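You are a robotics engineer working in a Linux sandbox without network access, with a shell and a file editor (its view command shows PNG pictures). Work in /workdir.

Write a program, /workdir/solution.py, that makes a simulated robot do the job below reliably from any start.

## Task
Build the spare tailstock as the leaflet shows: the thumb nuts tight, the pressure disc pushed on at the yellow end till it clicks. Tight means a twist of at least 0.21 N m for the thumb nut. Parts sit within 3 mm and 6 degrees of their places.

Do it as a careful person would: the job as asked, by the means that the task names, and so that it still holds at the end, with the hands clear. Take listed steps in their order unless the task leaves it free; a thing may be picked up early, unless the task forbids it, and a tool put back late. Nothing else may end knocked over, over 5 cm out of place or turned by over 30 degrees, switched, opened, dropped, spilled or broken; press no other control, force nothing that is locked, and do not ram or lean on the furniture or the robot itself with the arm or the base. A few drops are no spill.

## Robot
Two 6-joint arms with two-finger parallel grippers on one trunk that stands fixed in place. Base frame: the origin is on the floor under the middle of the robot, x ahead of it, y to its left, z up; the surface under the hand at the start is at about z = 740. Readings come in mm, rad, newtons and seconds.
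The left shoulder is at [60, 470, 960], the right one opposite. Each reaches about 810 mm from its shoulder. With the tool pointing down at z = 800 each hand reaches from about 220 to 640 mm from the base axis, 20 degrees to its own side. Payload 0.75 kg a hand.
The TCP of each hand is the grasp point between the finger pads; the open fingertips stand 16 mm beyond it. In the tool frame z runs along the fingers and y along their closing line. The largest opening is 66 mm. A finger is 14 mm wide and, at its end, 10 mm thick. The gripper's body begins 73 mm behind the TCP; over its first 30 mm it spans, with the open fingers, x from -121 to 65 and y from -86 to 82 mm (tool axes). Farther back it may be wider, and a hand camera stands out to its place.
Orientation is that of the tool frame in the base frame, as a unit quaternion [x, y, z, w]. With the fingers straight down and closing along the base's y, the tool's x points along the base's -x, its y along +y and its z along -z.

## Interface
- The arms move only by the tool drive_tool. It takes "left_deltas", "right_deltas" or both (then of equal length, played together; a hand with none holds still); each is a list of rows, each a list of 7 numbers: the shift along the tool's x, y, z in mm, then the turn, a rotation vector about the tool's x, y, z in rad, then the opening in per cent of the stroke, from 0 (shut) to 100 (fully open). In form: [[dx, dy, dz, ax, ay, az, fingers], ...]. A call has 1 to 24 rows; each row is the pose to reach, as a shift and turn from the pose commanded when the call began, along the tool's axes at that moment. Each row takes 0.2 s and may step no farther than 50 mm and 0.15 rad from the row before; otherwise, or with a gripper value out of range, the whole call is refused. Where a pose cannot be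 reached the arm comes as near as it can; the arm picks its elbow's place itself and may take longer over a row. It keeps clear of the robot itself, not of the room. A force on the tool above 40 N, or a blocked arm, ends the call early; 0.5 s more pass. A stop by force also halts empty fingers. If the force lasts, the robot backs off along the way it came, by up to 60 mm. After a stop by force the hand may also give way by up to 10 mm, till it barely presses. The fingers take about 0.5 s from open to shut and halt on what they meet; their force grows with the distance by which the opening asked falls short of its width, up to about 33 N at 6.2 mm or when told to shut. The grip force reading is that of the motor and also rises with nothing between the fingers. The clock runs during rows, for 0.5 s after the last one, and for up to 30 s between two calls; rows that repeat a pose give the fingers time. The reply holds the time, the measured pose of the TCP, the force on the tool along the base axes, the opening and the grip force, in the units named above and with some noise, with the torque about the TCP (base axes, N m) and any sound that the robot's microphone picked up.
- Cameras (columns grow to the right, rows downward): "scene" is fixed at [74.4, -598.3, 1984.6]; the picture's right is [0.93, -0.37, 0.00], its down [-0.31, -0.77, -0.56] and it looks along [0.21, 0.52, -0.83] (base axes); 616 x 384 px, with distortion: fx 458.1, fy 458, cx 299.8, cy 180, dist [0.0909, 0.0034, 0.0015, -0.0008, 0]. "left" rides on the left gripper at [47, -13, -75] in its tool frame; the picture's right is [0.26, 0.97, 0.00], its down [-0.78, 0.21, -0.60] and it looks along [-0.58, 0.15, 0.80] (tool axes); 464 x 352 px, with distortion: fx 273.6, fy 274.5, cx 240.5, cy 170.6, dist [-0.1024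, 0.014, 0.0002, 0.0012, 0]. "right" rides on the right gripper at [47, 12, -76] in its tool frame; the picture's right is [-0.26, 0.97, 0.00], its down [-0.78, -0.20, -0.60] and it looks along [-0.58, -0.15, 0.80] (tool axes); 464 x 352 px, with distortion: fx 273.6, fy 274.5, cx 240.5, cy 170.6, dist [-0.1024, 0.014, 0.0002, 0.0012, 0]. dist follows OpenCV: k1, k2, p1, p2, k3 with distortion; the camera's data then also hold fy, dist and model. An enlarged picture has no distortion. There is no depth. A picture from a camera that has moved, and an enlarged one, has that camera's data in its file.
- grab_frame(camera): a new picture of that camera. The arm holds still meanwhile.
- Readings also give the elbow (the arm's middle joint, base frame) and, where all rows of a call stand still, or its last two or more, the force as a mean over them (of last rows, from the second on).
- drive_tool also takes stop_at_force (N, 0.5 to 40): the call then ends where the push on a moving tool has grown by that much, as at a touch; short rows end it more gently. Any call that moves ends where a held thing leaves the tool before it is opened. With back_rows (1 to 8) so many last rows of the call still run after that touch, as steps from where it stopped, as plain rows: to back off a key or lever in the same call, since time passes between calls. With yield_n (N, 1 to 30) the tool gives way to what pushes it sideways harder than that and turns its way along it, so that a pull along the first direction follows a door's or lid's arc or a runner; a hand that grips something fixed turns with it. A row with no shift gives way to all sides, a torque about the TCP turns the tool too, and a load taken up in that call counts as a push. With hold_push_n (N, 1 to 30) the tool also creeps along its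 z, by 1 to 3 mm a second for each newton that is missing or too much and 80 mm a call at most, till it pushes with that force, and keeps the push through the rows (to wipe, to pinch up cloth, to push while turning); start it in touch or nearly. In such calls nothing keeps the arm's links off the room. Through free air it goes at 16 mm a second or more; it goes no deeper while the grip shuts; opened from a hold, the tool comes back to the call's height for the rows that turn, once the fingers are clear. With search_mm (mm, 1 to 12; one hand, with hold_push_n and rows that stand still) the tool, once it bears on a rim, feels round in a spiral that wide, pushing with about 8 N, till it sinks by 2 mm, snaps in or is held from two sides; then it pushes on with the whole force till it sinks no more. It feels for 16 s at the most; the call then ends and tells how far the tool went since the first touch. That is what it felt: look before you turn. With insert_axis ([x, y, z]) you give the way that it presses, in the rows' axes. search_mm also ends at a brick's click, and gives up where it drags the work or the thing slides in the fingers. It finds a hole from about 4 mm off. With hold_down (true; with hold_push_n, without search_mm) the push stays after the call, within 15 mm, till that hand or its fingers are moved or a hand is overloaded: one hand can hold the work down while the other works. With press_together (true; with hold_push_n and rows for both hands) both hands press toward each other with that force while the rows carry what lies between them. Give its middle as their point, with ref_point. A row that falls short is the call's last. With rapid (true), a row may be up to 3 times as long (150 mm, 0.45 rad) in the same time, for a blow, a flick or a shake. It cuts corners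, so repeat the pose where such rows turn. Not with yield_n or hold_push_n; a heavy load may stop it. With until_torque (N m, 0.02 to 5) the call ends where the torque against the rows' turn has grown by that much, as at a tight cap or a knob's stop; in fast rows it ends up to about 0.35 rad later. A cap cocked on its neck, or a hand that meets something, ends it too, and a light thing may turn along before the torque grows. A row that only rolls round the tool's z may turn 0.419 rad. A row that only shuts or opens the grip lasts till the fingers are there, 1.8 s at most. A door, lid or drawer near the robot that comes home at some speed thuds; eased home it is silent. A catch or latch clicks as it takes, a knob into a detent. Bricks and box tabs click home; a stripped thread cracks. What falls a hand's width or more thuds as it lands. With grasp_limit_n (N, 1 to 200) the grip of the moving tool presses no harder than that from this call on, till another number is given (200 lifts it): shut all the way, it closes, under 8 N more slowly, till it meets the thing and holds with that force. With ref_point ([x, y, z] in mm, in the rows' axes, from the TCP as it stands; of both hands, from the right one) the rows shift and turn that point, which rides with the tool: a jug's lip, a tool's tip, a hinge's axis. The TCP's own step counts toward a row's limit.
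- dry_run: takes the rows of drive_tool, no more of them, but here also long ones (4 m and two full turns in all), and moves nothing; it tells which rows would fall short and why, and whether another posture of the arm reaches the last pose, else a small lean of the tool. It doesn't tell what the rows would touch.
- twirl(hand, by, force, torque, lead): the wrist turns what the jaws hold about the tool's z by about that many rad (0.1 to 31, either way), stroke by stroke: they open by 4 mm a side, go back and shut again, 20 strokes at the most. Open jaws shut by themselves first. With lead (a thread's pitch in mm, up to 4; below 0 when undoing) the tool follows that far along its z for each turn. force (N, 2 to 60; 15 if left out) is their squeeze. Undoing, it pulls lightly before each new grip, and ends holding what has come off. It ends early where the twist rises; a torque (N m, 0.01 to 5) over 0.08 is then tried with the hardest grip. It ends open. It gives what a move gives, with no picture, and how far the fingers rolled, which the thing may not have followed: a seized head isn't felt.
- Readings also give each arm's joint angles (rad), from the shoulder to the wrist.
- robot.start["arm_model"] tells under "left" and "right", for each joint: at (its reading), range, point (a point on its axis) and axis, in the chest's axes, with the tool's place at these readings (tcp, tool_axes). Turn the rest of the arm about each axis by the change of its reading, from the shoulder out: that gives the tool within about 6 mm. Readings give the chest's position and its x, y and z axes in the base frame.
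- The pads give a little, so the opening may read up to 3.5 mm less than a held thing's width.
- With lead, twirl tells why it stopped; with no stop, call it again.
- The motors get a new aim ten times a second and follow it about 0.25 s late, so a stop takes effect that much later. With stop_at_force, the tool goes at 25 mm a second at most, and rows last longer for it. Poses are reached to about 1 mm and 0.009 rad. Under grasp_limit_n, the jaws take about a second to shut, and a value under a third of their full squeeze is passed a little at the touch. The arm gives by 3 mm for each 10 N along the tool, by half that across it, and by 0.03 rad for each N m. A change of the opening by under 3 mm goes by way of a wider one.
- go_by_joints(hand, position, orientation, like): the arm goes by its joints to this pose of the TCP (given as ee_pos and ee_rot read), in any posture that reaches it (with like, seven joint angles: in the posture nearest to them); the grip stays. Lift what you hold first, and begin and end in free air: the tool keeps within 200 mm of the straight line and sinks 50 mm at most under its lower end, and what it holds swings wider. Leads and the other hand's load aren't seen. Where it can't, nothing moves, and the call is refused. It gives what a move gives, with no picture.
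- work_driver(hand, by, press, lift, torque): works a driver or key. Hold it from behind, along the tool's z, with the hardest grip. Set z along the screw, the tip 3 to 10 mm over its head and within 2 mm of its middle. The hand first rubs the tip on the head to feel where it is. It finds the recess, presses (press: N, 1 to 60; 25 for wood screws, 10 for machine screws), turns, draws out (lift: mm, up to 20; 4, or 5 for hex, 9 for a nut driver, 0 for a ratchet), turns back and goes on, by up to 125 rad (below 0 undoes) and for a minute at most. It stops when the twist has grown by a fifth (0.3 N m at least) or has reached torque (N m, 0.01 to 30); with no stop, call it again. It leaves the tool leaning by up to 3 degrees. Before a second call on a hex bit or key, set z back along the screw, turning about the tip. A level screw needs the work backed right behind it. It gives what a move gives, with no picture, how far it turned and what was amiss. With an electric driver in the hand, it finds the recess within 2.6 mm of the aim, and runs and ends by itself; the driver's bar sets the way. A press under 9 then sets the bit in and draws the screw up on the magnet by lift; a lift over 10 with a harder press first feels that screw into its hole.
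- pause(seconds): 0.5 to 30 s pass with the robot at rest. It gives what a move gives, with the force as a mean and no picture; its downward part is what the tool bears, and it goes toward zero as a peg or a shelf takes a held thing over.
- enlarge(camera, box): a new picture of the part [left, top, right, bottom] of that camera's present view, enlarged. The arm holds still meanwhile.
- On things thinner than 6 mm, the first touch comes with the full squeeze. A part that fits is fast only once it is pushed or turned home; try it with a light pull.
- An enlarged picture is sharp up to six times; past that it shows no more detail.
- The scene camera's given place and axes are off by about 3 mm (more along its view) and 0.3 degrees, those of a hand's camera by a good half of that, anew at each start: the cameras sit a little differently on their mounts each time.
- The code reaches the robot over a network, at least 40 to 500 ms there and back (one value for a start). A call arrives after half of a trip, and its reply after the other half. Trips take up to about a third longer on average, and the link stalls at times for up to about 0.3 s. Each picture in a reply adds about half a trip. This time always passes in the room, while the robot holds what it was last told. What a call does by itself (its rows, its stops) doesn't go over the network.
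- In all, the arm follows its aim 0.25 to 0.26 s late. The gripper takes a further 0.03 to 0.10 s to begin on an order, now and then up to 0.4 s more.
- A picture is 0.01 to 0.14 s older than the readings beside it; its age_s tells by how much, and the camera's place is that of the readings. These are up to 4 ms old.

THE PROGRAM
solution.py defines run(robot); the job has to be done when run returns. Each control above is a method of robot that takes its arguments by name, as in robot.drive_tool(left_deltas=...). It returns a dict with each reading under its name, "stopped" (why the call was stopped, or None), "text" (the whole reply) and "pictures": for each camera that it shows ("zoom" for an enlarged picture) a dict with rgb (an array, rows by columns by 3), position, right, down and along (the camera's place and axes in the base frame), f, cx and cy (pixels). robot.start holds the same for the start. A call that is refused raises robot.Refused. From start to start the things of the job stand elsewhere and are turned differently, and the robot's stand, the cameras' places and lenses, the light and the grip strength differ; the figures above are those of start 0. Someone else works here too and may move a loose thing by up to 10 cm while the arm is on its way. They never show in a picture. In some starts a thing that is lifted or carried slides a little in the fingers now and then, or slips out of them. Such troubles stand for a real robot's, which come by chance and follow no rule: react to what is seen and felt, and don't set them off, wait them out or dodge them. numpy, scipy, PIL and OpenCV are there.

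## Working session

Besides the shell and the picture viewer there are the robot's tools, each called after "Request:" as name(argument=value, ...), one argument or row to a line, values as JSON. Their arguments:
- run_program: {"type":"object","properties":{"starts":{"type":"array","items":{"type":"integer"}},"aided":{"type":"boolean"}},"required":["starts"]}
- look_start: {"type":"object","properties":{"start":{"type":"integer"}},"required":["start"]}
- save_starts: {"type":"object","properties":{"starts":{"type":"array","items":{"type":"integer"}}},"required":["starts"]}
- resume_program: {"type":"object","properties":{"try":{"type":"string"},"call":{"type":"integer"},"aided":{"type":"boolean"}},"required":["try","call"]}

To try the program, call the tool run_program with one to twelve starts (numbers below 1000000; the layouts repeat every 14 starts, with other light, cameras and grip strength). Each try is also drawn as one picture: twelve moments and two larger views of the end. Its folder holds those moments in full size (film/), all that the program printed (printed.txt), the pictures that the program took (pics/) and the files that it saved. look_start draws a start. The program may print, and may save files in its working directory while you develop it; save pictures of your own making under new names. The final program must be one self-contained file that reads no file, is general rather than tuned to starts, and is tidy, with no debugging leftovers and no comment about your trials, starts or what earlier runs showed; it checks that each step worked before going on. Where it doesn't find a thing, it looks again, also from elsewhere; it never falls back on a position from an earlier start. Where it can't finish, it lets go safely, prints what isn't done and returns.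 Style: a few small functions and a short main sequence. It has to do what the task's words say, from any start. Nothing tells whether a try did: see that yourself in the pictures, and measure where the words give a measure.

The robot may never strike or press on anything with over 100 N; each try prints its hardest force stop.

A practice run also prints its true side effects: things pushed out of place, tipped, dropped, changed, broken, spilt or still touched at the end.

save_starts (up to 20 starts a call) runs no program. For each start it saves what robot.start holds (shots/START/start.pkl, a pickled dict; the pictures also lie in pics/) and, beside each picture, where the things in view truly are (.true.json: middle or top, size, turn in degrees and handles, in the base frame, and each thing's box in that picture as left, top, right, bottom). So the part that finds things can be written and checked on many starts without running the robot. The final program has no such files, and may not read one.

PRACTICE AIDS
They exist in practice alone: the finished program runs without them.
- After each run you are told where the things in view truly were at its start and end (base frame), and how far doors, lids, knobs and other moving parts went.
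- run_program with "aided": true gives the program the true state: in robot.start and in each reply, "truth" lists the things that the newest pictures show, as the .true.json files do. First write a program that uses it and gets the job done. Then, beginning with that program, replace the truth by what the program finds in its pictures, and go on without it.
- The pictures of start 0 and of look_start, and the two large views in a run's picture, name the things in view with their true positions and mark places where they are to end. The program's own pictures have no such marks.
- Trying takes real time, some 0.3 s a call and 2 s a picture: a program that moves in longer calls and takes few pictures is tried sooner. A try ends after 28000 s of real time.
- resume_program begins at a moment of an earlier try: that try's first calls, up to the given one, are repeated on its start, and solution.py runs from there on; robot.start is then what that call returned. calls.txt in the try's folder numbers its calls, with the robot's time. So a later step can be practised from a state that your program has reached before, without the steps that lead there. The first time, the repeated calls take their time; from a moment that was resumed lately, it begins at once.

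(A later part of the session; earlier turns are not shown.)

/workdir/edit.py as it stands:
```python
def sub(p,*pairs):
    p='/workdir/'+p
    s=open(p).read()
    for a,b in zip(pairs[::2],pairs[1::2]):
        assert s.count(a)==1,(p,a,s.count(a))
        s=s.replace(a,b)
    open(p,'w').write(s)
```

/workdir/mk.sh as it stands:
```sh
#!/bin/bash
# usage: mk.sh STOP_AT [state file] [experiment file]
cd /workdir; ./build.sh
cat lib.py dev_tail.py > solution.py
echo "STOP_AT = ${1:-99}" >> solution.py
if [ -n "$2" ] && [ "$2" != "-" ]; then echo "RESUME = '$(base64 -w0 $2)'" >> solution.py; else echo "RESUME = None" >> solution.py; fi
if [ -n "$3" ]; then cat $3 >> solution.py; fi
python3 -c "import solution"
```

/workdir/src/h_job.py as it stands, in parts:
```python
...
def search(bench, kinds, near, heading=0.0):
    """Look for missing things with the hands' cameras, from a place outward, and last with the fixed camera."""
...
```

```bash
cd /workdir && cat src/f_find.py src/g_plan.py
```

```text
# ------------------------------------------------------------------ finding things

NEAR, FAR = (180, -590), (730, 680)
LEAFLET = Solid(painted(UNSURE, box((215, 520), (-340, 340), (0, 1))))
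PLATE_FACE = Solid(painted(STEEL, box((-74, 74), (-82, 94), (PLATE_TOP - 1, PLATE_TOP))))


def from_above(pictures, camera, low, high):
    """The pictures of one camera, joined into a view straight down with one pixel to a millimetre of bench."""
    frame = frame_of(pictures[0])
    x, y, z = frame[:3, 3]
    joined = dict(position=[x, y, z], right=-Y, down=-X, along=-Z, f=z - TABLE, cx=high[1] - y, cy=high[0] - x)
    aim, size = inv(frame) @ frame_of(joined), (int(high[1] - low[1]), int(high[0] - low[0]))
    total, weight = np.zeros((size[1], size[0], 3), np.float32) + 0.001 * camera.colour, 0.001
    for picture in pictures:
        warp = lens_of(joined) @ aim[:3, :3].T @ np.linalg.inv(lens_of(picture))
        inner = np.pad(np.ones(np.subtract(picture['rgb'].shape[:2], 4), np.uint8), 2)
        share = cv2.warpPerspective(cv2.distanceTransform(inner, cv2.DIST_L1, 3), warp, size)[..., None] ** 2
        rgb = np.float32(picture['rgb'] / exposure(picture['rgb'], camera.colour))
        total, weight = total + share * cv2.warpPerspective(rgb, warp, size, flags=cv2.INTER_CUBIC), weight + share
    top = View(dict(joined, rgb=total / weight), camera, aim)
    top.shown = weight[..., 0] > 0.01
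    return top


def draw_piece(canvas, pixels, value=1):
    if abs(pixels).max() < 8000:
        cv2.fillConvexPoly(canvas, cv2.convexHull(np.int32(pixels * 8)), value, shift=3)


def covered(view, solids, paints=range(8)):
    """The pixels that show these placed solids, or some of their paints, with a margin."""
    canvas = np.zeros(view.light.shape, np.float32)
    pieces = [(apply(placed, points), paint) for solid, placed in solids for points, paint in solid.pieces]
    for points, paint in sorted(pieces, key=lambda piece: piece[0][:, 2].max()):
        draw_piece(canvas, view.pixels(points), int(paint in paints))
    return cv2.dilate(canvas, np.ones((5, 5)))


def evidence_for(bench, view, kind):
    """How much each pixel looks like the kind, leaving out the floor and the things already known.

    Far behind the plate it counts less, as the leaflet's drawings look like parts. On the plate, steel shows by its edges.
    """
    steel = np.max([ramp(view.cool, 0.08, 0.16), ramp(view.light, 0.15, 0.3), 0.5 * ramp(view.light, -0.1, -0.4)], 0)
    evidence = np.max([steel if paint == STEEL else view.tints[..., paint] for paint in kind.colours], 0)
    plates = [(PLATE, plate.pose) for plate in bench.known(PLATE)]
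    evidence *= 1 - 0.65 * covered(view, [(LEAFLET, pose(T[:3, 3])) for _, T in plates])
    if STEEL not in kind.colours:
        return evidence * (1 - covered(view, bench.solids(), [*kind.colours, DARK, UNSURE]))
    parts = covered(view, [(solid, placed) for solid, placed in bench.solids() if solid not in FIXTURES])
    evidence *= (1 - covered(view, plates)) * (1 - parts)
    if kind in bench.upset:
        bare = covered(view, [(PLATE_FACE, bench.plate.pose)]) * view.shown > parts + covered(view, plates, [SHINY])
        busy = ramp(norm(view.field(0)[0][..., 8:]), 0.2, 0.3) * cv2.erode(np.float32(bare), np.ones((5, 5)))
        evidence += cv2.morphologyEx(busy, cv2.MORPH_CLOSE, np.ones((13, 13)))
    edge = view.pixels(np.array([bench.front - 25 * (view.camera is not bench.camera), 0, TABLE]))
    evidence[max(int(edge[1]), 0):] = 0
    return evidence


def blobs(kind, evidence, count):
    """The middles of the likeliest blobs of the kind's size."""
    smooth = cv2.blur(cv2.blur(evidence, (kind.girth,) * 2), (int(kind.radius),) * 2)
    smooth -= cv2.blur(evidence, (int(4 * kind.radius),) * 2)
    for _ in range(count):
        _, strength, _, seed = cv2.minMaxLoc(smooth)
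        if strength > 0.06:
            yield seed
        cv2.circle(smooth, seed, int(1.2 * kind.radius), 0, -1)


def matcher(view, kind, evidence):
    """A function that tells how well the kind's silhouette suits the evidence, and the pose nearby where it does best."""
    shrink = 1 + kind.girth // 14 + (kind.radius > 50)
    small = cv2.resize(evidence, None, None, 1 / shrink, 1 / shrink, cv2.INTER_AREA)
    back, reach = inv(view.frame), int((0.4 * kind.radius + 6) / shrink)

    def match(placed):
        pixels = (project(view.lens, apply(back @ placed, kind.vertices)).clip(-300, 1500) + 0.5) / shrink - 0.5
        corner = np.int32(pixels.min(0)) - 2
        size = np.int32(pixels.max(0)) + 4 - corner
        mask = np.zeros(size[::-1], np.float32)
        for piece in np.split(pixels - corner, kind.splits):
            draw_piece(mask, piece)
        around = cv2.warpAffine(small, np.c_[np.eye(2), reach - corner], (size + 2 * reach).tolist())
        _, score, _, at = cv2.minMaxLoc(cv2.matchTemplate(around, mask, cv2.TM_CCOEFF))
        scale = shrink * apply(back @ placed, kind.centre)[2] / view.lens[0, 0]
        return score / mask.var() / mask.size, shifted(placed, scale * np.array([reach - at[1], reach - at[0], 0]))

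    return match


def settled(fixtures, kind, placed):
    """The same pose, at the height of the bench or of the fixture that it is over."""
    middle, lift = apply(placed, kind.centre), 0
    for fixture, back in fixtures:
        if kind not in FIXTURES and (abs(apply(back, middle)[:2]) < fixture.vertices.max(0)[:2]).all():
            lift = PLATE_TOP if fixture is PLATE else 18 if kind is SPINDLE else 9
    return shifted(placed, Z * (TABLE + lift - kind.bottom(placed)))


def level_guesses(fixtures, view, kind, seed, match):
    """The poses on a level surface that suit a blob best, with their scores."""
    found = []
    for lie, span in kind.lies:
        spot = on_level(view.frame, view.lens, [seed], apply(lie, kind.centre)[2])[0] * [1, 1, 0]
        headings = np.arange(0, max(span - 1e-3, 1e-3), HALF / (6 + 2 * int(kind.radius / 12)))
        tries = [match(settled(fixtures, kind, pose(spot, Z * heading) @ lie)) for heading in headings]
        found += [(score, settled(fixtures, kind, placed)) for i, (score, placed) in enumerate(tries)
                  if score >= max(tries[i - 1][0], tries[(i + 1) % len(tries)][0])]
    least = max(0.2, max(score for score, _ in found) * (0.5 if kind is NUT else 0.75))
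    return [(score, placed, False) for score, placed in found if score > least]


def cells(points):
    return tuple(np.moveaxis(np.int32((points[..., :2] + [0, 700]) / 2).clip(0, [399, 699]), -1, 0))


def terrain(cloud):
    """The height of the bench and of all that stands on it, without thin pins."""
    ground = np.full((400, 700), TABLE)
    np.maximum.at(ground, cells(cloud), cloud[:, 2])
    return cv2.erode(cv2.dilate(ground, np.ones((5, 5))), np.ones((9, 9)))


def odd_guesses(ground, view, kind, seed, match):
    """The poses at any tilt, resting on whatever is there, that suit a blob best, with their scores."""
    eye = view.frame[:3, 3]
    heights = np.linspace(TABLE, min(TABLE + 110, (TABLE + eye[2]) / 2), 45)[:, None]

    def tried(placed, turn):
        middle = apply(placed, kind.centre)
        placed = pose(turn=turn) @ shifted(placed, -middle)
        middles = eye + (middle - eye) * (heights - eye[2]) / (middle[2] - eye[2])
        points = middles[:, None] + apply(placed, kind.samples)
        free = np.r_[False, (points[:, :, 2] > ground[cells(points)] - 2).all(1)[:-1], True]
        return match(shifted(placed, middles[RANDOM.choice(np.flatnonzero(free[1:] > free[:-1]))]))

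    start = pose(on_level(view.frame, view.lens, [seed], TABLE)[0] - kind.centre)
    tries = [tried(start, turn) for turn in Rotation.from_quat(RANDOM.normal(size=(400, 4))).as_rotvec()]
    for best in sorted(tries, key=lambda entry: -entry[0])[:14]:
        for stir in np.geomspace(0.3, 0.08, 24):
            best = max(best, tried(best[1], stir * RANDOM.normal(size=3)), key=lambda entry: entry[0])
        if best[0] > 0.25:
            yield *best, True


def guesses(bench, fixtures, view, kind):
    """Poses at which a missing thing may be, as (score, pose, whether it lies oddly); a fallen one may lie anyhow."""
    evidence = evidence_for(bench, view, kind)
    match, seeds = matcher(view, kind, evidence), list(blobs(kind, evidence, 2 * len(bench.missing(kind)) + 2))
    for (fixture, back), turn in product(fixtures, (0, HALF)):
        if fixture is STAND and kind in ON_STAND:
            yield 0.45, inv(back) @ turned(Z, turn) @ pose(ON_STAND[kind], ON_SIDE), False
    for seed in seeds:
        yield from level_guesses(fixtures, view, kind, seed, match)
    if kind in bench.upset:
        ground, seat = terrain(bench.cloud()), next(seat for seat in SEATS if not seat.thing)
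        for seed in seeds[:3]:
            yield from odd_guesses(ground, view, kind, seed, match)
        for out in (0, *seat.entries) if seat.kind is kind else ():
            placed = bench.plate.pose @ shifted(seat.pose, out * seat.way)
            yield match(placed)[0] + 0.3, placed, True


def confirmed(bench, view, thing):
    """Measure a find in a hand's view; one that may have fallen has to stand up to an enlarged picture too."""
    thing.loosen(loose(5, 0.1) if thing.odd else flat(20, 0.2, 0))
    bench.fit(view, thing, enough=0, search=False)
    return thing.kind not in bench.upset or bench.measure(view.camera.look(thing), thing, flat(0.5, 0.02))


def find(bench, top, kind, view=None, hints=()):
    """Look for the missing things of a kind in a view from above; a finer view of the same moment may judge."""
    missing = bench.missing(kind)
    view, others, ranked, found, refuted = view or top, bench.solids(), [], [], 0
    fixtures = [(thing.kind, inv(thing.pose)) for thing in bench.known(*FIXTURES)]
    for score, placed, odd in [*hints, *guesses(bench, fixtures, top, kind)] if missing else []:
        trial = fit(view, missing[0].put(placed, loose(4, 0.15) if odd else flat(5, 0.15, 0.5)), others, enough=2)
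        missing[0].local, middle = None, apply(trial.pose, kind.centre)
        doubt = bench.letdowns(middle) / 6 + ramp(bench.front - middle[0], 10, 25) + odd / 10
        ranked.append((trial.share + score / 2 - doubt, trial.pose, middle, odd))
    for merit, placed, middle, odd in sorted(ranked, key=lambda entry: -entry[0]):
        taken = any(norm(thing.centre - middle) < 15 if thing.parent
                    else norm(top.pixels(thing.centre) - top.pixels(middle)) < 25 for thing in bench.known(kind))
        if missing and merit > (0.68 if kind in FIXTURES else 0.8) and not taken and refuted < 6:
            thing, resting = missing[0], settled(fixtures, kind, placed)
            thing.put(placed if odd or placed[2, 3] > resting[2, 3] + 6 else resting, flat(7, 0.03, 0.3)).odd = odd
            if view is top or confirmed(bench, view, thing):
                found.append(missing.pop(0))
            else:
                thing.local, refuted = None, refuted + 1
    return found


def front_edge(top):
    """The x at which the bench ends toward the robot, or drops out of sight."""
    shown = top.shown[-120:]
    floor = (shown & (top.light[-120:] > -0.2)).sum(1) < 0.15 * shown.sum(1)
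    return NEAR[0] + 120 - int(np.r_[floor, True].argmax())


def survey(bench):
    """With the arms aside, look for all missing things with the fixed camera."""
    for arm in bench.arms:
        arm.park()
    tiles = [box((x - 145, x + 145), (y - 170, y + 170), [TABLE]) for x in (325, 585) for y in (-420, -110, 200, 510)]
    top = from_above([bench.camera.picture(tile) for tile in tiles], bench.camera, NEAR, FAR)
    bench.front = front_edge(top)
    for kind in KINDS:
        find(bench, top, kind)


# ------------------------------------------------------------------ choosing grips

NEVER, BY_LUCK, RELAY, BRINK = 1e3, 35, 2.0, 75


@lru_cache
def grips(kind):
    """The ways to hold a kind: the tool's poses in its frame, with widths and costs."""
    found = []
    for (point, depth, closing, width, cost), pitch in product(kind.holds, np.arange(0, FULL, HALF / 36)):
        T = pose(point) @ turned(np.cross(closing, Y), HALF / 2) @ turned(Y, pitch) @ pose(-depth * Z)
        if hand(width + 3, True).clearance(apply(inv(T), kind.cloud)).min() > 0.5:
            found.append(SimpleNamespace(pose=T, pad=depth * Z, width=width, cost=cost))
    return found


def askew(arm, tools, grip):
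    """Tool poses, rolled a little about the pads where they are out of reach, and by how much.

    A part that is gripped so turns with the pads as they close.
    """
    outward = np.sum(unit(tools[:, :3, 3] - arm.shoulder) * tools[:, :3, 1], 1)
    excess = np.maximum(solve(arm.shoulder, tools)[1] - FULL_REACH + 12, 0)
    rolls = np.clip(-excess * outward / (WRIST * outward ** 2 + 5), -0.22, 0.22)
    turns = np.tile(np.eye(4), (len(rolls), 1, 1))
    turns[:, :3, :3] = Rotation.from_rotvec(rolls[:, None] * X).as_matrix()
    return tools @ (pose(grip.pad) @ turns @ pose(-grip.pad)), abs(rolls)


def strain(arm, tools, width=STROKE, mass=0):
    """How awkward each of these tool poses is for the arm, going by its joints, the bench and the leaflet."""
    costs, fair = np.full(tools.shape[:-2], NEVER), tools[..., 2, 2] < -0.35
    tools = tools[fair]
    q, reach = solve(arm.shoulder, tools)
    beyond = np.c_[LIMITS[0] - q + arm.error, q - arm.error - LIMITS[1], abs(q[:, 3]) - 1.9].max(1)
    x, height = (tools[:, row, :3] @ hand(width, True).corners.T + tools[:, row, 3:] for row in (0, 2))
    height -= TABLE
    behind = (x - 0.35 * height).max(1) - np.maximum(590, tools[:, 0, 3] + 20)
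    cost = 3 * (1 + tools[:, 2, 2]) + (np.maximum(reach - 550, 0) / 45) ** 2 + np.maximum(behind, 0) / 20
    cost += 2 * np.maximum(beyond + 0.2, 0) + 0.1 * np.maximum(20 - height[:, hand(width, True).corners[:, 2] < -30].min(1), 0)
    cost += (np.maximum(burden(q, mass) - EASY_BURDEN + 30, 0) / 45) ** 2
    costs[fair] = np.where((reach > FULL_REACH - 2) | (beyond > 0) | (height.min(1) < 1.5), NEVER, cost)
    return costs


def gap(cloud, tool, width):
    """The least distance from the hand at this pose to other things, less a margin round the palm."""
    near = apply(inv(tool), cloud)
    spans = np.where(near[:, 2:] < -48, [145, 105, 220], [45, 45 + width / 2, 48])
    near = np.vstack([near[(abs(near) < spans).all(1)], 99 * Z])
    return (hand(width, True).clearance(near) - 8 * ramp(near[:, 2], -25, -65)).min()


def backed(tool, distance):
    """A tool pose, drawn back between upward and along the fingers, so that they pass a part between them."""
    return tool @ pose(distance * unit(unit(tool[2, :3] * [1, 0, 1]) - Z))


def relay_poses(cloud, kind, front):
    """Poses in which a part can be set down for a while, at roomy places that suit both arms."""
    free = np.ones((800, 1400), np.uint8)
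    free[tuple((cloud[:, :2] + [0, 700]).clip(0, [799, 1399]).astype(int).T)] = 0
    room = cv2.distanceTransform(cv2.erode(free, np.ones((9, 9))), cv2.DIST_L2, 3)
    room[:front + 15] = 0
    spots = box(np.arange(260, 561, 10), np.arange(-330, 331, 10), [0])
    for lie, span in kind.rests:
        for heading in np.arange(0, span + 0.01, HALF / 6):
            footprint = apply(turned(Z, heading) @ lie, kind.cloud[::len(kind.cloud) // 80]) + 700 * Y
            least = room[tuple(np.int32(spots[:, None] + footprint)[..., :2].T)].min(0)
            merit = np.minimum(least, 36) - (abs(spots[:, 1]) + spots[:, 0]) / 8 - NEVER * (least < 8)
            merit += np.minimum(spots[:, 0] - front, BRINK) / 3
            for _ in range(5 if span else 8):
                if merit.max() > -NEVER / 2:
                    yield pose(spots[merit.argmax()], Z * heading) @ lie
                    merit[norm(spots - spots[merit.argmax()]) < 80] = -NEVER


def cheapest_route(costs, crowding):
    """The cheapest legs from station 0 to station 1; costs go by station, holder and symmetry.

    The crowding, which is slow to work out, is added only to the entries that are about to be used.
    At a high price a route may end early, since a part that is set down may topple into a better lie.
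    """
    checked = costs >= NEVER

    def choose(ends):
        while True:
            holder = costs[ends].min(2).sum(0).argmin()
            entries = [(end, holder, costs[end, holder].argmin()) for end in ends]
            if all(checked[entry] for entry in entries):
                return holder
            for entry in entries:
                costs[entry] += 0 if checked[entry] else crowding(*entry)
                checked[entry] = True

    while True:
        best, before = costs.min(2), checked.sum()
        lengths = np.array([(row + best).min(1) + RELAY for row in best])
        lengths[1, 2:] = lengths[1, 2:].clip(0, BY_LUCK)
        total, ahead = dijkstra(lengths, indices=1, return_predecessors=True)
        legs, here = [], 0
        while here != 1:
            legs.append((here, ahead[here], choose([here, ahead[here]])))
            here = ahead[here]
        if total[0] > NEVER or checked.sum() == before:
            return total[0], legs


def plan(bench, thing, seat, relays, odd_grips):
    """The first leg of the easiest way to bring a part to its seat, directly or by setting it down in between."""
    kind, cloud = thing.kind, bench.cloud(but=thing)
    spare = relay_poses(cloud, kind, bench.front) if relays else []
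    stations = np.array([thing.pose, bench.plate.pose @ seat.pose, *spare])
    poses, tree = stations[:, None] @ kind.symmetries, KDTree(cloud)
    holders = [(arm, grip) for arm, grip in product(bench.arms, grips(kind)) if odd_grips or grip.cost < 3]
    entry = pose(seat.way * (seat.entries[0] + 5)) @ poses[1]

    def effort(arm, grip, tools):
        return strain(arm, tools, grip.width + 10, MASS[kind]) + grip.cost / 2

    costs = np.stack([effort(arm, grip, poses @ grip.pose) for arm, grip in holders], 1)
    costs[2:] += np.maximum(bench.front + BRINK - stations[2:, 0, 3], 0)[:, None, None] / 30
    picks = [askew(arm, poses[0] @ grip.pose, grip) for arm, grip in holders]
    for h, ((arm, grip), (tools, rolls)) in enumerate(zip(holders, picks)):
        costs[0, h] = effort(arm, grip, tools) + 13 * rolls
        costs[0, h] += 0.6 if arm.parked else 0.15 * norm((tools - arm.pose)[:, :3, :3], (1, 2))
        costs[0, h] += sum(3 * (norm((tools - T)[:, :3] / [1, 1, 1, 50], (1, 2)) < 0.8) for T in bench.mishaps)
        costs[1, h] = np.maximum(costs[1, h], effort(arm, grip, entry @ grip.pose))
        costs[1, h] += (np.maximum(solve(arm.shoulder, entry @ grip.pose)[1] - 570, 0) / 15) ** 2
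        if kind is NUT:
            costs[1, h] += 120 * (1 + (entry @ grip.pose)[:, 2, 2]) + 0.1 * abs(arm.joints(entry @ grip.pose)[:, 5] + 2)

    def crowding(station, holder, symmetry):
        grip = holders[holder][1]
        tool = poses[station, symmetry] @ grip.pose if station else picks[holder][0][symmetry]
        width = min(grip.width + (6 if station else 10), STROKE)
        near = cloud[tree.query_ball_point(apply(tool, -95 * Z), 150)]
        room = min(gap(near, backed(tool, out), width) for out in (0, 20, 40, 60))
        return NEVER if room < -2 else (max(8 - room, 0) / 6) ** 3

    total, legs = cheapest_route(costs, crowding)
    _, stop, holder = legs[0]
    start, end = costs[0, holder].argmin(), costs[stop, holder].argmin()
    return SimpleNamespace(cost=total, thing=thing, arm=holders[holder][0], grip=holders[holder][1], legs=len(legs),
                           pick=inv(thing.pose) @ picks[holder][0][start], start=kind.symmetries[start],
                           end=kind.symmetries[end] @ inv(kind.symmetries[start]),
                           origin=thing.pose, relay=stations[stop] if stop != 1 else None)


def over_plate(bench, thing):
    return (abs(apply(inv(bench.plate.pose) @ thing.pose, thing.kind.samples)[:, :2]) < [74, 94]).all(1).any()


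def best_move(bench, seat):
    """The easiest next move toward filling a seat, with a part that lies in the way if there is one.

    Detours and odd grips are thought of only where they may pay.
    """
    things = [thing for thing in bench.lying(seat.kind) if over_plate(bench, thing)] or bench.lying(seat.kind)
    for relays, odd_grips, good in ((False, False, 2 * RELAY + 1.7), (True, False, 14), (True, True, np.inf)):
        move = min((plan(bench, thing, seat, relays, odd_grips) for thing in things), key=lambda move: move.cost)
        if move.cost < good:
            return move


def pointing(arm, target, heading, lean):
    """A tool pose at the target that points down, but leans away from the arm's shoulder."""
    x, y, _ = target - arm.shoulder
    return pose(target, Z * np.arctan2(y, x)) @ turned(Y, -lean) @ turned(Z, heading) @ DOWN


def best_push(bench, thing):
    """The easiest of many pushes with shut fingers that move a part toward free room: (cost, arm, start, end)."""
    own, cloud, pushes = apply(thing.pose, thing.kind.cloud), bench.cloud(but=thing), []
    tree, near = KDTree(cloud), cloud[norm(cloud - thing.centre) < 300]
    for point, arm in product(RANDOM.choice(own, 400), bench.arms):
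        bearing, heading, lean = RANDOM.uniform(0, [FULL, FULL, 0.6])
        way = turned(Z, bearing)[:3, 0]
        start, end = (pointing(arm, point + reach * way, heading, lean) @ pose(-9 * Z) for reach in (-18, 32))
        cost = strain(arm, np.array([start, end]), 0).max() + abs(np.cross(point - thing.centre, way)[2]) / 10
        if cost < NEVER and min(gap(own, start, 0), *(gap(near, T, 0) for T in (backed(start, 30), start, end))) > 3:
            room = np.mean([tree.query(own[::9] + reach * way)[0].clip(0, 20) for reach in (12, 25)])
            brink = max(bench.front + BRINK + 50 - thing.centre[0], 0) * max(-way[0], 0)
            pushes.append((cost - 2 * room + brink, arm, start, end))
    return min(pushes, key=lambda push: push[0], default=None)


def heave(bench, arm):
    """A path of the joints that spares the shoulder: the elbow lifts the load and the wrist swings it inward."""
    cloud, kind, local = bench.cloud(but=arm.held), arm.held.kind, inv(arm.pose) @ arm.held.pose
    waist, lean, bend, roll, _, spin = arm.q
    ends = RANDOM.uniform([waist - 0.3, lean, KINK + 0.18, -0.8, 1, roll + spin - 0.9],
                          [waist + 0.3, lean, max(bend - 0.2, KINK + 0.2), 0.8, 2.1, roll + spin + 0.9], (3000, 6))
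    costs = np.maximum(burden(ends, arm.mass), EASY_BURDEN) / 15 + norm(ends - arm.q)
    shares = np.linspace(0, 1, 21)[1:, None] ** [2, 1, 0.8, 2, 2, 2]

    def roomy(q):
        tool = link_frames(arm.shoulder, q + arm.error)[-1]
        near = apply(inv(tool @ local), cloud[norm(cloud - tool[:3, 3]) < kind.radius + 50])
        return (min(kind.bottom(tool @ local) - TABLE, kind.clearance(np.vstack([near, 999 * Z])).min()) > 10
                and gap(cloud, tool, round(arm.width)) > 6)

    paths = [arm.q + (end - arm.q) * shares for end in ends.clip(*LIMITS)[costs.argsort()[:900]]]
    return next((path for path in paths if all(map(roomy, path[:3:-2]))), paths[0][:6])
```

```bash
cd /workdir && cat src/h_job.py; cat lg.sh lg2.sh lg3.sh keep.sh
```

```text
# ------------------------------------------------------------------ looking with the hands

MIDDLE = np.array([420, 50, TABLE])


def look(arm, thing=None):
    arm.view = arm.camera.look(thing)
    return arm.view


def viewpoint(arm, target, heading=0.0, distance=170):
    """The easiest tool pose with this heading from which the hand's camera has a good view of the target."""
    offset = pose((60, -15 * arm.sign, -distance))
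    tools = np.array([arm.raised(pointing(arm, target, heading, lean) @ offset) for lean in np.arange(0, 1, 0.1)])
    return tools[strain(arm, tools).argmin()]


def calibrate(bench, arm):
    """Learn the errors of the arm's joints and camera from a few looks at its fingers and at the plate."""
    good = 0
    for heading in (0, 0.9, -0.9, 0.4, -0.4, 0):
        arm.travel(viewpoint(arm, bench.plate.centre, heading))
        view = look(arm)
        bench.fit(view, arm)
        good += bench.fit(view, bench.plate).share > 0.45
        if good == 3:
            return
    raise Trouble(f"the {arm.side} hand's camera does not find the plate")


def inspect(bench, arm, thing):
    """Find a part anew from close by: it may have been moved, or lie otherwise than it seemed from afar."""
    picture, middle, hints = arm.camera.picture(), thing.centre[:2], []
    for other in bench.lying(thing.kind):
        if norm(other.centre[:2] - middle) < 42:
            hints.append((0.6, other.pose, other.odd))
            other.local = None
    view = View(picture, arm.camera)
    found = find(bench, from_above([picture], arm.camera, middle - 160, middle + 160), thing.kind, view, hints)
    for other in bench.known():
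        if other not in found and not other.parent and norm(other.centre[:2] - middle) < 70 + other.kind.radius:
            bench.fit(view, other)
    return found


def search(bench, kinds, near, heading=0.0):
    """Look for missing things with the hands' cameras, from a place outward, and last with the fixed camera."""
    spots = box((330, 540), range(-440, 551, 198), [TABLE])
    for spot in [near, *sorted(spots, key=lambda spot: norm(spot - near))]:
        if not bench.missing(*kinds):
            return
        arm = bench.nearer_arm(spot)
        arm.opening = 100
        arm.travel(viewpoint(arm, spot, heading, 250))
        picture = arm.camera.picture()
        view, top = View(picture, arm.camera), from_above([picture], arm.camera, spot[:2] - 190, spot[:2] + 190)
        for thing in bench.known():
            if not thing.parent and norm(thing.centre - spot) < 150 + thing.kind.radius:
                bench.fit(view, thing)
        for kind in kinds:
            find(bench, top, kind, view)
    if bench.missing(*kinds):
        survey(bench)


def find_again(bench, things, near):
    """Forget where these parts were and search for them, lying anyhow."""
    for thing in things:
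        thing.local = thing.parent = None
        bench.upset.add(thing.kind)
    search(bench, [thing.kind for thing in things[:1]], near * [1, 1, 0] + TABLE * Z)


# ------------------------------------------------------------------ picking up

def nudge(bench, thing):
    """Push a part that no grip suits a little way, so that it comes to lie otherwise."""
    push = best_push(bench, thing)
    if push:
        _, arm, start, end = push
        arm.opening, bench.decoys = 0, []
        if arm.travel(backed(start, 30)) and arm.line(start, step=8):
            arm.line(end, step=5, learn=False)
        arm.line(backed(arm.pose, 45), step=12)


def approach(bench, seat):
    """Bring a hand over the handiest part for a seat, and make sure how that part lies."""
    seen, last, spot, bench.decoys = [], np.eye(4), bench.plate.centre, []
    for _ in range(20):
        for heading in (0.8, -0.8, 0):
            if not bench.lying(seat.kind):
                bench.upset.add(seat.kind)
                search(bench, [seat.kind], spot, heading)
                seen = []
        if not bench.lying(seat.kind):
            break
        move = best_move(bench, seat)
        arm, spot, hover = move.arm, move.thing.centre, backed(move.thing.pose @ move.pick, 58)
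        hover = shifted(hover, min(0.4 * seat.kind.radius, 25) * hover[:3, 0] * [1, 1, 0])
        off = twist(inv(last) @ hover)
        if move.cost > NEVER and move.thing in seen:
            bench.decoys.append(spot)
            if bench.letdowns(spot) > 1:
                nudge(bench, move.thing)
            find_again(bench, [move.thing], spot)
            seen = []
            continue
        if move.cost > NEVER:
            arm = bench.nearer_arm(spot)
            hover = viewpoint(arm, spot)
        elif move.thing in seen and not arm.parked and norm(off[:3]) < 25 and norm(off[3:]) < 0.4:
            return move
        arm.opening = min(100 * (move.grip.width + 22) / STROKE, 100)
        arm.travel(hover)
        seen, last = inspect(bench, arm, move.thing), hover
        if not seen:
            bench.decoys.append(spot)
            search(bench, [seat.kind], spot)
    raise Trouble('found no part for it that can be picked up')


def grasp(bench, move):
    """Close the fingers on the part; tells whether they hold it."""
    arm, thing, grip = move.arm, move.thing, move.grip
    arm.opening = min(100 * (grip.width + 11) / STROKE, 100)
    arm.line(backed(thing.pose @ move.pick, 24))
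    if not bench.measure(look(arm, thing), thing, flat(0.8, 0.015)):
        bench.measure(arm.view, thing, loose(0.6, 0.03))
        return False
    move.origin, tool = thing.pose, thing.pose @ move.pick
    arm.settle(backed(tool, 14), unit((tool - backed(tool, 14))[:3, 3]), 1.8)
    if norm(arm.centre - backed(tool, 14)[:3, 3]) > 7:
        return False
    arm.line(tool, step=6, learn=False)
    arm.grip(0)
    if not -4.5 < arm.width - grip.width < 2.5:
        release(arm, grip.width)
        return False
    off = twist(pose(-grip.pad) @ inv(arm.pose) @ thing.pose @ move.start @ grip.pose @ pose(grip.pad))
    local = pose(grip.pad) @ untwist(off * [1, 0, 1, 0, 1, 0]) @ pose(-grip.pad) @ inv(grip.pose) @ inv(move.start)
    arm.held = thing.put(local, [0.5, 0.25, 0.5, 0.008, 0.01, 0.008], arm)
    return True


def lift(bench, arm):
    if burden(arm.q, arm.mass) > EASY_BURDEN + 30 and not over_plate(bench, arm.held):
        arm.follow(heave(bench, arm), learn=False)
    else:
        arm.line(shifted(arm.pose, 30 * Z), step=8)


def release(arm, width):
    """Open the fingers and draw back."""
    arm.held = None
    arm.grip(width + 8)
    arm.line(backed(arm.pose, 45), step=12)


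def still_held(bench, arm):
    """Measure in the last view how the part sits in the hand, since it may slide."""
    return bench.measure(arm.view, arm.held, np.array([1, 0.03, 1, 0.001, 0.03, 0.001]))


# ------------------------------------------------------------------ putting in place

TWIST = 0.33


def seat_pose(bench, seat):
    """Where a part belongs, given how the parts that it has to suit sit on the plate."""
    errors = [seat_error(bench, below, below.thing) for below in seat.on]
    x, y, _, _, _, yaw = np.mean(errors, 0) * [0.6, 0.9, 0, 0, 0, 0.9] if errors else np.zeros(6)
    place = seat.pose[:3, 3]
    return bench.plate.pose @ pose(place + [x, y, 0], Z * yaw * (len(errors) == 1)) @ pose(-place) @ seat.pose


def seat_error(bench, seat, thing):
    """How far a part is shifted and turned from its seat, in the plate's axes."""
    T = inv(bench.plate.pose) @ thing.pose @ thing.kind.symmetries
    nearest = T[np.sum(T[:, :3, :3] * seat.pose[:3, :3], (1, 2)).argmax()]
    return np.r_[(nearest - seat.pose)[:3, 3], twist(nearest @ inv(seat.pose))[3:]]


def in_seat(bench, seat, thing, within):
    error = seat_error(bench, seat, thing)
    return error[:3] @ seat.way < within and norm(np.cross(error[:3], seat.way)) < seat.play and norm(error[3:]) < 0.25


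def sight(bench, arm, seat):
    """Look from the hand and measure the plate, the parts that a seat depends on and the hand's load."""
    found = bench.measure(look(arm), bench.plate, np.full(6, 0.0007), arm)
    for below in seat.on:
        bench.fit(arm.view, below.thing)
    return (not arm.held or still_held(bench, arm)) and found


def mount(bench, move, seat):
    """Carry the held part to its seat and slide it on; tells whether it got there."""
    arm, thing, way = move.arm, move.thing, bench.plate.pose[:3, :3] @ seat.way

    def tool(out):
        return shifted(seat_pose(bench, seat) @ move.end, way * out) @ inv(thing.pose) @ arm.pose

    def short():
        return (thing.pose - seat_pose(bench, seat))[:3, 3] @ way

    def passes(entry):
        """Bear on past an entry; where circling brings the part no deeper, the eye may be what is a little off."""
        nonlocal home
        for radius in (0, *seat.sweeps):
            if radius:
                arm.sweep(tool(entry - 6), way, radius)
                home = min(home + 0.4 * (short() < seat.home + 3), seat.home + 1.2)
            arm.line(tool(entry - 6), step=4 if entry > 3 else 7, learn=False)
            if not max(entry - 2.5, home) < short() < entry + 10:
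                break
        return short() < max(entry - 2.5, home)

    arm.clicked, home = False, seat.home
    for attempt in range(3):
        if attempt == 0 or arm.adrift:
            arm.travel(tool(seat.entries[0] + 35))
            sight(bench, arm, seat)
        if arm.line(tool(seat.entries[0] + 14 + 6 * attempt), step=6) and (sight(bench, arm, seat) or attempt == 2):
            arm.settle(tool(seat.entries[0] + 4), -way, 1.0)
            if all(map(passes, (*seat.entries, seat.home))):
                sight(bench, arm, seat)
                if in_seat(bench, seat, thing, home):
                    return True
            for _ in range(3):
                if arm.line(shifted(arm.pose, way * (seat.entries[0] + 10 - short())), step=6, learn=False):
                    break
    return False


def set_down(bench, move, place):
    """Stand the held part on the bench, for another grip or the other hand."""
    arm, thing = move.arm, move.thing

    def tool(out):
        return shifted(place, Z * out) @ inv(thing.pose) @ arm.pose

    arm.travel(tool(20))
    look(arm, thing)
    still_held(bench, arm)
    arm.line(tool(8), step=6)
    arm.line(tool(-2), step=3, learn=False)
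    thing.put(shifted(place, (thing.pose - place)[:3, 3] * [1, 1, 0]), flat(2, 0.03))
    release(arm, move.grip.width)


def deliver(bench, move, seat):
    """Take the held part where the move says, unless it is on its seat already; tells whether it is there."""
    if in_seat(bench, seat, move.thing, seat.home + 1):
        return True
    lift(bench, move.arm)
    if move.relay is None and mount(bench, move, seat):
        return True
    set_down(bench, move, move.origin if move.relay is None else move.relay @ move.end)
    return False


def let_sit(bench, arm):
    """From now on the part in the hand belongs to the tailstock."""
    arm.held.put(inv(bench.plate.pose) @ arm.held.pose, loose(0.5, 0.01), bench.plate)
    arm.held = None


def leave(bench, move, seat):
    """Let go of a mounted part; tells whether it sits in its place."""
    let_sit(bench, move.arm)
    release(move.arm, move.grip.width)
    sight(bench, move.arm, seat)
    return bench.measure(move.arm.view, move.thing, loose(0.5, 0.01)) and in_seat(bench, seat, move.thing, 3.3)


def wind(arm):
    """Roll on in short steps, as far as the wrist goes; tells whether the twist rose to that of a tight nut."""
    for _ in range(30):
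        if arm.q[5] > 2.5 or not arm.roll(0.2, 0.11) or arm.width < 22:
            break
        if arm.torque > TWIST:
            arm.roll(max(TWIST + 0.1 - arm.torque, 0), 0.11)
            return True
    return False


def tighten(bench, move, seat):
    """Turn a nut down its stud, stroke by stroke and slowly at the end; tells whether it took the twist."""
    arm, nut, tight = move.arm, move.thing, False
    back = arm.pose @ turned(Z, -2.4 - arm.q[5])
    let_sit(bench, arm)
    for _ in range(16):
        height = seat_error(bench, seat, nut)[2]
        if height > 2.2:
            arm.roll(2.6 - arm.q[5], 0.4, until_torque=TWIST)
        tight, empty = wind(arm) and height < 4, arm.width < 22
        if tight:
            break
        arm.grip(move.grip.width + 8)
        if arm.adrift:
            arm.regain_command()
        arm.roll(-2.4 - arm.q[5], 0.4)
        sight(bench, arm, seat)
        if not bench.measure(arm.view, nut, np.array([0.1, 0.1, 1.5, 0.001, 0.001, 0])) and empty:
            break
        tool = shifted(back, apply(nut.pose, 23.5 * Z) - apply(back, 8 * Z))
        arm.line(shifted(tool, 7 * Z))
        arm.settle(tool, -Z, 1.5)
        arm.grip(0)
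    release(arm, move.grip.width)
    return tight


def press(bench, move, seat):
    """Push the disc along the spindle till it clicks, with a new grip if it jams; tells whether it clicked."""
    arm, way = move.arm, bench.plate.pose[:3, :3] @ seat.way
    move.pick = move.start @ move.grip.pose
    for attempt in range(4):
        if attempt and not grasp(bench, move):
            continue
        home = shifted(arm.pose, way * ((seat_pose(bench, seat) - move.thing.pose)[:3, 3] @ way))
        for depth in (3, 6, 9, 12, 15):
            if arm.clicked or not arm.line(shifted(home, -depth * way), step=2, learn=False):
                break
        leave(bench, move, seat)
        if arm.clicked or not in_seat(bench, seat, move.thing, seat.entries[0]):
            break
        arm.regain_command()
    return arm.clicked


def carry_out(bench, move, seat):
    """Make one move; tells whether the seat is filled."""
    fasten = tighten if seat in NUTS else press if seat is END else leave
    if not grasp(bench, move):
        bench.mishaps.append(move.origin @ move.pick)
    elif deliver(bench, move, seat):
        if fasten(bench, move, seat):
            return True
        move.thing.put(move.thing.pose, loose(2, 0.03)).odd = True
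        bench.upset.add(seat.kind)
    elif move.relay is None and seat.kind in bench.upset:
        find_again(bench, bench.lying(seat.kind), seat_pose(bench, seat)[:3, 3])
    return False


def fill(bench, seat):
    """Bring a part to a seat and make it fast."""
    for _ in range(16):
        move = approach(bench, seat)
        try:
            if carry_out(bench, move, seat):
                seat.thing = move.thing
                return
        except Slipped:
            move.arm.held = None
            find_again(bench, [move.thing], move.arm.centre)
    raise Trouble('it does not go into its place')


def prepare(bench):
    survey(bench)
    search(bench, [PLATE], MIDDLE)
    if bench.missing(PLATE):
        raise Trouble('the plate was not found')
    for arm in bench.arms[::-1]:
        calibrate(bench, arm)
    search(bench, KINDS, MIDDLE)


def run(robot):
    bench = Bench(robot)
    try:
        prepare(bench)
        for seat in SEATS:
            fill(bench, seat)
    except (Trouble, robot.Refused) as trouble:
        print(f'Stopped: {trouble}. Not done:', ', '.join(seat.name for seat in SEATS if not seat.thing))
    for arm in bench.arms:
        if not arm.parked:
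            arm.park()
#!/bin/bash
grep -v "    fit\|     move\|back tq" runs/$1/log.txt | sed 's/array//g' | cut -c1-${2:-190}
#!/bin/bash
./lg.sh $1 ${2:-170} | grep -v "TEXT grab\|truth \[\]\|survey\|  roll\|  wind\|TEXT pause\|sweep" | sed 's/ true \[\]//; s/the force on the tool passed its limit at/F/; s/(the readings.*//; s/errors.*//; s/ q6 .*//; s/  */ /g'
#!/bin/bash
./lg2.sh $1 ${2:-130} | grep -v "confirm\|TEXT\|again\|INJECT" | sed "s/bearing //g; s/tool z/z/; s/inspect/insp/; s/\.0,/,/g; s/\. / /g; s/\.\]/]/g; s/^\[\([0-9]*\) [0-9]*s\]/\1/" | awk '/taken True/{next} {print}'
#!/bin/bash
cd /workdir; for d in runs/$1_*; do cp $d/log.txt logs/$(basename $d).txt 2>/dev/null; done
```

```bash
cd /workdir && cat dev_tail.py
```

```text
# ================================================================== DEVELOPMENT ONLY
import pickle as _pickle, io as _io, zlib as _zlib, base64 as _b64, time as _time, os as _os, traceback as _tb
np.set_printoptions(precision=2, suppress=True, linewidth=200)
DEV = SimpleNamespace(calls=0, clock=0, bench=None, pic=0, truth=None, t0=_time.time(), view=None)
_print = print


def print(*a):
    line = f'[{DEV.calls} {DEV.clock:.0f}s] ' + ' '.join(str(x) for x in a)
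    with open('log.txt', 'a') as f:
        f.write(line + '\n')
    if 'Not done' in line or 'real time' in line:
        _print(line)


class Spy:
    def __init__(self, robot):
        self.robot, self.start, self.Refused = robot, robot.start, robot.Refused

    def __getattr__(self, name):
        def call(**kw):
            try:
                r = getattr(self.robot, name)(**kw)
            except self.Refused as e:
                print('REFUSED', name, str(e)[:300])
                raise
            DEV.calls += 1
            DEV.clock = r.get('clock', DEV.clock)
            if r.get('truth'):
                DEV.truth = r['truth']
            if r.get('stopped'):
                print('STOPPED', name, r['stopped'])
            extra = [l for l in r.get('text', '').split('\n') if l and not l.startswith(('stops so far', 'stopped', 'left_', 'right_', 'clock', 'chest', 'left joints allow', 'right joints allow'))]
            if extra and name != 'enlarge':
                print('TEXT', name, extra)
            if 'left_joint angles' in r:
                DEV.last = {k: v for k, v in r.items() if k not in ('pictures', 'truth')}
            return r
        return call


def _ids():
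    d = {id(k): ('kind', i) for i, k in enumerate(KINDS)}
    return d


def dump_state(bench):
    ids = _ids()

    class P(_pickle.Pickler):
        def persistent_id(self, o):
            if o is bench.robot:
                return ('robot', 0)
            if id(o) in ids:
                return ids[id(o)]
            if isinstance(o, (Bench, Body, Arm, Belief)):
                pass
            if isinstance(o, type) and o.__name__ in ('Bench', 'Body', 'Arm', 'Belief', 'Camera'):
                return ('class', o.__name__)
            if isinstance(o, View):
                return ('none', 0)
            if isinstance(o, np.ndarray) and o.ndim == 3 and o.dtype == np.uint8:
                return ('none', 0)
    f = _io.BytesIO()
    P(f).dump((bench, [s.thing for s in SEATS], DEV.calls))
    return _zlib.compress(f.getvalue(), 1)


def load_state(data, robot):
    class U(_pickle.Unpickler):
        def persistent_load(self, p):
            return {'robot': lambda: robot, 'kind': lambda: KINDS[p[1]], 'class': lambda: globals()[p[1]], 'none': lambda: None}[p[0]]()
    bench, things, DEV.calls = U(_io.BytesIO(_zlib.decompress(data))).load()
    for s, t in zip(SEATS, things):
        s.thing = t
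    return bench


def save(name, data):
    with open(name, 'wb') as f:
        f.write(data)


def overlay(view, solids, scale=1.5):
    im = cv2.resize(np.uint8(view.rgb.clip(0, 255)), None, fx=scale, fy=scale, interpolation=cv2.INTER_CUBIC)
    for i, (s, T) in enumerate(solids):
        if s in (UPPER_ARM, FOREARM):
            continue
        try:
            e = view.edges(s, T, solids[:i] + solids[i + 1:], T[:3, 3], step=4)
        except Exception:
            continue
        for p in e.pixel:
            u, v = ((p + .5) * scale).astype(int)
            im[v:v + 2, u:u + 2] = (255, 0, 0)
    return im


def flush_overlay():
    if DEV.view is not None:
        view, n = DEV.view
        DEV.view = None
        cv2.imwrite(f'o{n:04d}.jpg', overlay(view, DEV.bench.solids())[..., ::-1])


_bench_fit, _picture, _send, _fill, _take, _survey, _inspect = Bench.fit, Camera.picture, Arm.play, fill, grasp, survey, inspect


def _fit(self, view, body, **options):
    before = body.pose
    seen = inv(view.frame) @ before
    r = _bench_fit(self, view, body, **options)
    now = inv(view.frame) @ body.pose
    name = body.side if isinstance(body, Arm) else body.kind.name
    print(f'    fit {name}{"*" if body is not None and any(a.held is body for a in self.arms) else ""} {r.share:.2f}/{r.seen:.0f} moved',
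          view.frame[:3, :3] @ (now - seen)[:3, 3], round(np.degrees(norm(twist(now @ inv(seen))[3:])), 1))
    DEV.view = (view, DEV.calls)
    return r


def _pic(self, points=None):
    flush_overlay()
    p = _picture(self, points)
    if self.name != 'scene':
        save(f's{DEV.calls:04d}.state', dump_state(DEV.bench))
        save(f'p{DEV.calls:04d}.pkl', _pickle.dumps((self.name, {k: v for k, v in p.items()}, DEV.truth)))
    return p


def _snd(self, commands, **options):
    flush_overlay()
    q0 = self.pose
    try:
        if self.held and DEV.fuse is not None:
            if DEV.fuse < len(commands):
                k, DEV.fuse = DEV.fuse, None
                cut = max(k - 18, 0)
                if cut:
                    _send(self, commands[:cut], **options)
                rows = (list(commands[cut:k + 3]) + [commands[min(k + 2, len(commands) - 1)]] * 2)
                deltas = [[*twist(inv(self.command) @ T).tolist(), self.opening if i < k - cut else min(100, (self.width + 14) / .661)] for i, T in enumerate(rows)]
                print('INJECT', self.held.kind.name, 'near', apply(commands[k] @ inv(self.pose), self.held.centre).round())
                self.read(self.robot.drive_tool(**{f'{self.side}_deltas': deltas}))
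                self.lose_command()
                raise Slipped
            DEV.fuse -= len(commands)
        return _send(self, commands, **options)
    except Slipped:
        print('SLIPPED', self.held.kind.name, 'from', q0[:3, 3].round(), 'at', self.centre.round(), 'w', self.width, 'rows', len(commands))
        self.robot.pause(seconds=2)
        r = self.robot.grab_frame(camera=self.side)
        cv2.imwrite(f'slip{DEV.calls}.png', r['pictures'][self.side]['rgb'][..., ::-1])
        print('  truth', [(t['name'], t['centre'], t.get('yaw'), t.get('tilt')) for t in self.robot.grab_frame(camera='scene').get('truth') or [] if self.held.kind.name.replace('shell', 'half') in t['name'] and 'centre' in t])
        raise


_regain = Arm.regain_command


def _reg(self):
    flush_overlay()
    _regain(self)


Arm.regain_command = _reg


def fill(bench, seat):
    if seat.thing:
        return
    save(f'c{DEV.calls:04d}.state', dump_state(bench))
    DEV.seat = seat
    print('=====', SEATS.index(seat), seat.name, 'real', round(_time.time() - DEV.t0), 'errors', *[np.degrees(a.error).round(1) for a in bench.arms])
    if SEATS.index(seat) >= STOP_AT:
        raise Trouble('dev stop')
    return _fill(bench, seat)


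def grasp(bench, move):
    T = move.thing.pose @ move.pick
    print('take', move.thing.kind.name, move.arm.side, 'at', move.thing.centre.round(), 'tool z', T[:3, 2], 'cost %.1f' % move.cost, 'legs', move.legs, 'w', move.grip.width, 'relay', None if move.relay is None else move.relay[:3, 3].round())
    r = _take(bench, move)
    print('  taken', r, 'width', move.arm.width, 'of', move.grip.width)
    DEV.fuse = int(DICE.integers(*ROWS)) if r and DICE.random() < INJECT.get(move.thing.kind.name, 0) and DEV.drops.count(DEV.seat) < MOST_DROPS else None
    if DEV.fuse:
        DEV.drops.append(DEV.seat)
    return r


def survey(bench):
    _survey(bench)
    print('survey', ' '.join('%s%s%s' % (t.kind.name[:3], t.centre[:2].round().astype(int), {1: '', -1: 'F', 0: 'S'}[round(t.pose[2, 2])]) for t in bench.known() if not t.parent),
          'missing', [t.kind.name for t in bench.things if t.local is None])


def inspect(bench, arm, thing):
    was = thing.centre
    found = _inspect(bench, arm, thing)
    print('inspect', thing.kind.name, arm.side, was.round(), '->', [(t.centre.round(1), round(float(t.pose[2, 2]), 1)) for t in found])
    return found


def tell(w, bench, move, seat):
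    arm = move.arm
    print('  ' + w, seat_error(bench, seat, move.thing) * [1, 1, 1, 57, 57, 57], 'tool', (inv(bench.plate.pose) @ arm.pose)[:3, 3] - seat.pose[:3, 3], 'q6 %.2f' % arm.q[5], 'w', arm.width, 'F', arm.reply[arm.side + '_wrist_force'], arm.reply[arm.side + '_moment'])


_mount, _sweep, _heave = mount, Arm.sweep, heave


def mount(bench, move, seat):
    r = _mount(bench, move, seat)
    tell(f'mounted {r}', bench, move, seat)
    return r


def _told(f):
    def g(bench, move, seat):
        r = f(bench, move, seat)
        tell(f'SEATED {f.__name__} {r}', bench, move, seat)
        return r
    return g


leave, tighten, press = _told(leave), _told(tighten), _told(press)


def heave(bench, arm):
    path = _heave(bench, arm)
    print('  heave', round(burden(arm.q, arm.mass)), '->', round(burden(path[-1], arm.mass)), len(path))
    return path


def _swp(self, T, way, radius):
    print('  sweep', radius, 'short', ((self.pose - T)[:3, 3]).round(1))
    _sweep(self, T, way, radius)


Arm.sweep = _swp
_roll = Arm.roll


def _rol(self, angle, step, **options):
    q = self.q[5]
    r = _roll(self, angle, step, **options)
    if angle > 0:
        nut = min(DEV.bench.known(NUT), key=lambda t: norm(t.centre - self.centre))
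        p = inv(DEV.bench.plate.pose)
        print('    roll %.2f->%.2f' % (q, self.q[5]), step, r, 'nut z %.1f' % ((p @ nut.pose)[2, 3] - 72), 'tool', apply(p @ self.pose, 8 * Z) - apply(p @ nut.pose, 23.5 * Z), 'w', self.width, 'tq %.2f' % self.torque) if angle > 0.3 else DEV.steps.append('%.2f:%.2f(%.1f,%.1f)' % (self.q[5], self.torque, self.width, norm((apply(self.pose, 8 * Z) - apply(nut.pose, 23.5 * Z))[:2])))
    else:
        print('    back tq %.2f' % self.torque)
    return r


Arm.roll = _rol
_wind, _search = wind, search
DEV.steps, DEV.seat = [], None


def wind(arm):
    DEV.steps = []
    r = _wind(arm)
    if r and PROBE and DEV.seat is NUTS[3]:
        DEV.steps.append('PROBE')
        nut = min(DEV.bench.known(NUT), key=lambda t: norm(t.centre - arm.centre))
        for _ in range(8):
            if arm.q[5] > 2.75 or not arm.roll(0.1, 0.11) or arm.torque > 0.75 or norm((apply(arm.pose, 8 * Z) - apply(nut.pose, 23.5 * Z))[:2]) > 3.5:
                break
    if DEV.steps:
        print('    wind', r, ' '.join(DEV.steps))
    return r


def search(bench, kinds, near, heading=0.0):
    before = bench.missing(*kinds)
    _search(bench, kinds, near, heading)
    if before:
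        print('search', near.round(), [(t.kind.name, None if t.local is None else (t.centre.round(), round(float(t.pose[2, 2]), 1))) for t in before])


PROBE, MOST_DROPS, ROWS = False, 2, (7, 32)
INJECT, DICE, DEV.fuse, DEV.drops = {}, np.random.default_rng(), None, []
_confirmed = confirmed


def confirmed(bench, view, thing):
    was = thing.centre
    r = _confirmed(bench, view, thing)
    if thing.kind in bench.upset:
        near = [np.round(t['centre']) for t in DEV.truth or [] if thing.kind.name.replace('shell', 'half') in t['name'] and 'centre' in t and norm(t['centre'] - was) < 40]
        print('  confirm', r, thing.kind.name, 'odd' * thing.odd, was.round(), thing.centre.round(), thing.pose[2, :3], 'true', near)
    return r


_nudge, _find_again = nudge, find_again


def nudge(bench, thing):
    print('NUDGE', thing.kind.name, thing.centre.round(), thing.pose[2, :3])
    _nudge(bench, thing)


def find_again(bench, things, near):
    print('again', [t.kind.name for t in things], near.round())
    _find_again(bench, things, near)


_follow = Arm.follow


def _fol(self, path, learn=True, **options):
    q0, p0, learnt, cmd0 = self.q.copy(), self.pose, self.learnt.copy(), self.command
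    r = _follow(self, path, learn, **options)
    goal = link_frames(self.shoulder, path[-1] + self.error)[-1]
    print('      move', self.side[0], len(path), 'by', (goal - p0)[:3, 3].round(1), 'miss', (self.pose - goal)[:3, 3].round(1), 'dq', np.int32(1e3 * (path[-1] - q0)),
          'mq', (1e3 * (self.q - path[-1])).round().astype(int), 'shift', self.learnt[:3].round(1), 'F', self.reply[f'{self.side}_wrist_force'], 'R', int(solve(self.shoulder, goal)[1]))
    with open('moves.pkl', 'ab') as f:
        _pickle.dump(dict(call=DEV.calls, side=self.side, q0=q0, path=np.array(path), q=self.q.copy(), learnt=learnt, learn=learn, cmd0=cmd0, cmd=self.command, adrift=self.adrift,
                          held=self.held.kind.name if self.held else None, force=self.reply[f'{self.side}_wrist_force']), f)
    return r


Arm.follow = _fol
Bench.fit, Camera.picture, Arm.play = _fit, _pic, _snd
_run, _prepare, _Bench = run, prepare, Bench.__init__


def _init(self, robot):
    DEV.bench = self
    if RESUME:
        old = load_state(_b64.b64decode(RESUME), robot)
        self.__dict__.update(old.__dict__)
        for arm in self.arms:
            arm.bench = self
    else:
        _Bench(self, robot)


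def prepare(bench):
    if not RESUME:
        _prepare(bench)


def run(robot):
    Bench.__init__ = _init
    if RESUME:
        load_state(_b64.b64decode(RESUME), None)
    try:
        EXPERIMENT(Spy(robot)) if EXPERIMENT else _run(Spy(robot))
    except Exception:
        _print(_tb.format_exc())
    flush_overlay()
    try:
        r = robot.grab_frame(camera='scene')
        cv2.imwrite('end_scene.png', r['pictures']['scene']['rgb'][..., ::-1])
        if r.get('truth'):
            save('truth_end.pkl', _pickle.dumps(r['truth']))
        if DEV.bench.plate.local is None:
            return
        p = DEV.bench.camera.picture(apply(DEV.bench.plate.pose, box((-100, 100), (-130, 110), (0, 100))))
        cv2.imwrite('end.png', p['rgb'][..., ::-1])
    except Exception:
        _print(_tb.format_exc())
    save(f'c{DEV.calls:04d}_end.state', dump_state(DEV.bench))
    print('real time', round(_time.time() - DEV.t0))


EXPERIMENT = None
```

```bash
cd /workdir && cat > tmp/ed.py <<'EOF'
from edit import sub
sub('src/h_job.py', """                bench.upset.add(seat.kind)
                search(bench, [seat.kind], spot, heading)
                seen = []
""", """                bench.upset.add(seat.kind)
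                seen, bench.decoys = [], bench.decoys if heading else []
                search(bench, [seat.kind], spot, heading)
""")
EOF
PYTHONPATH=/workdir python3 tmp/ed.py && ./mk.sh && tail -3 solution.py && cp -r src tmp/src_034
```

```text
EXPERIMENT = None
STOP_AT = 99
RESUME = None
```

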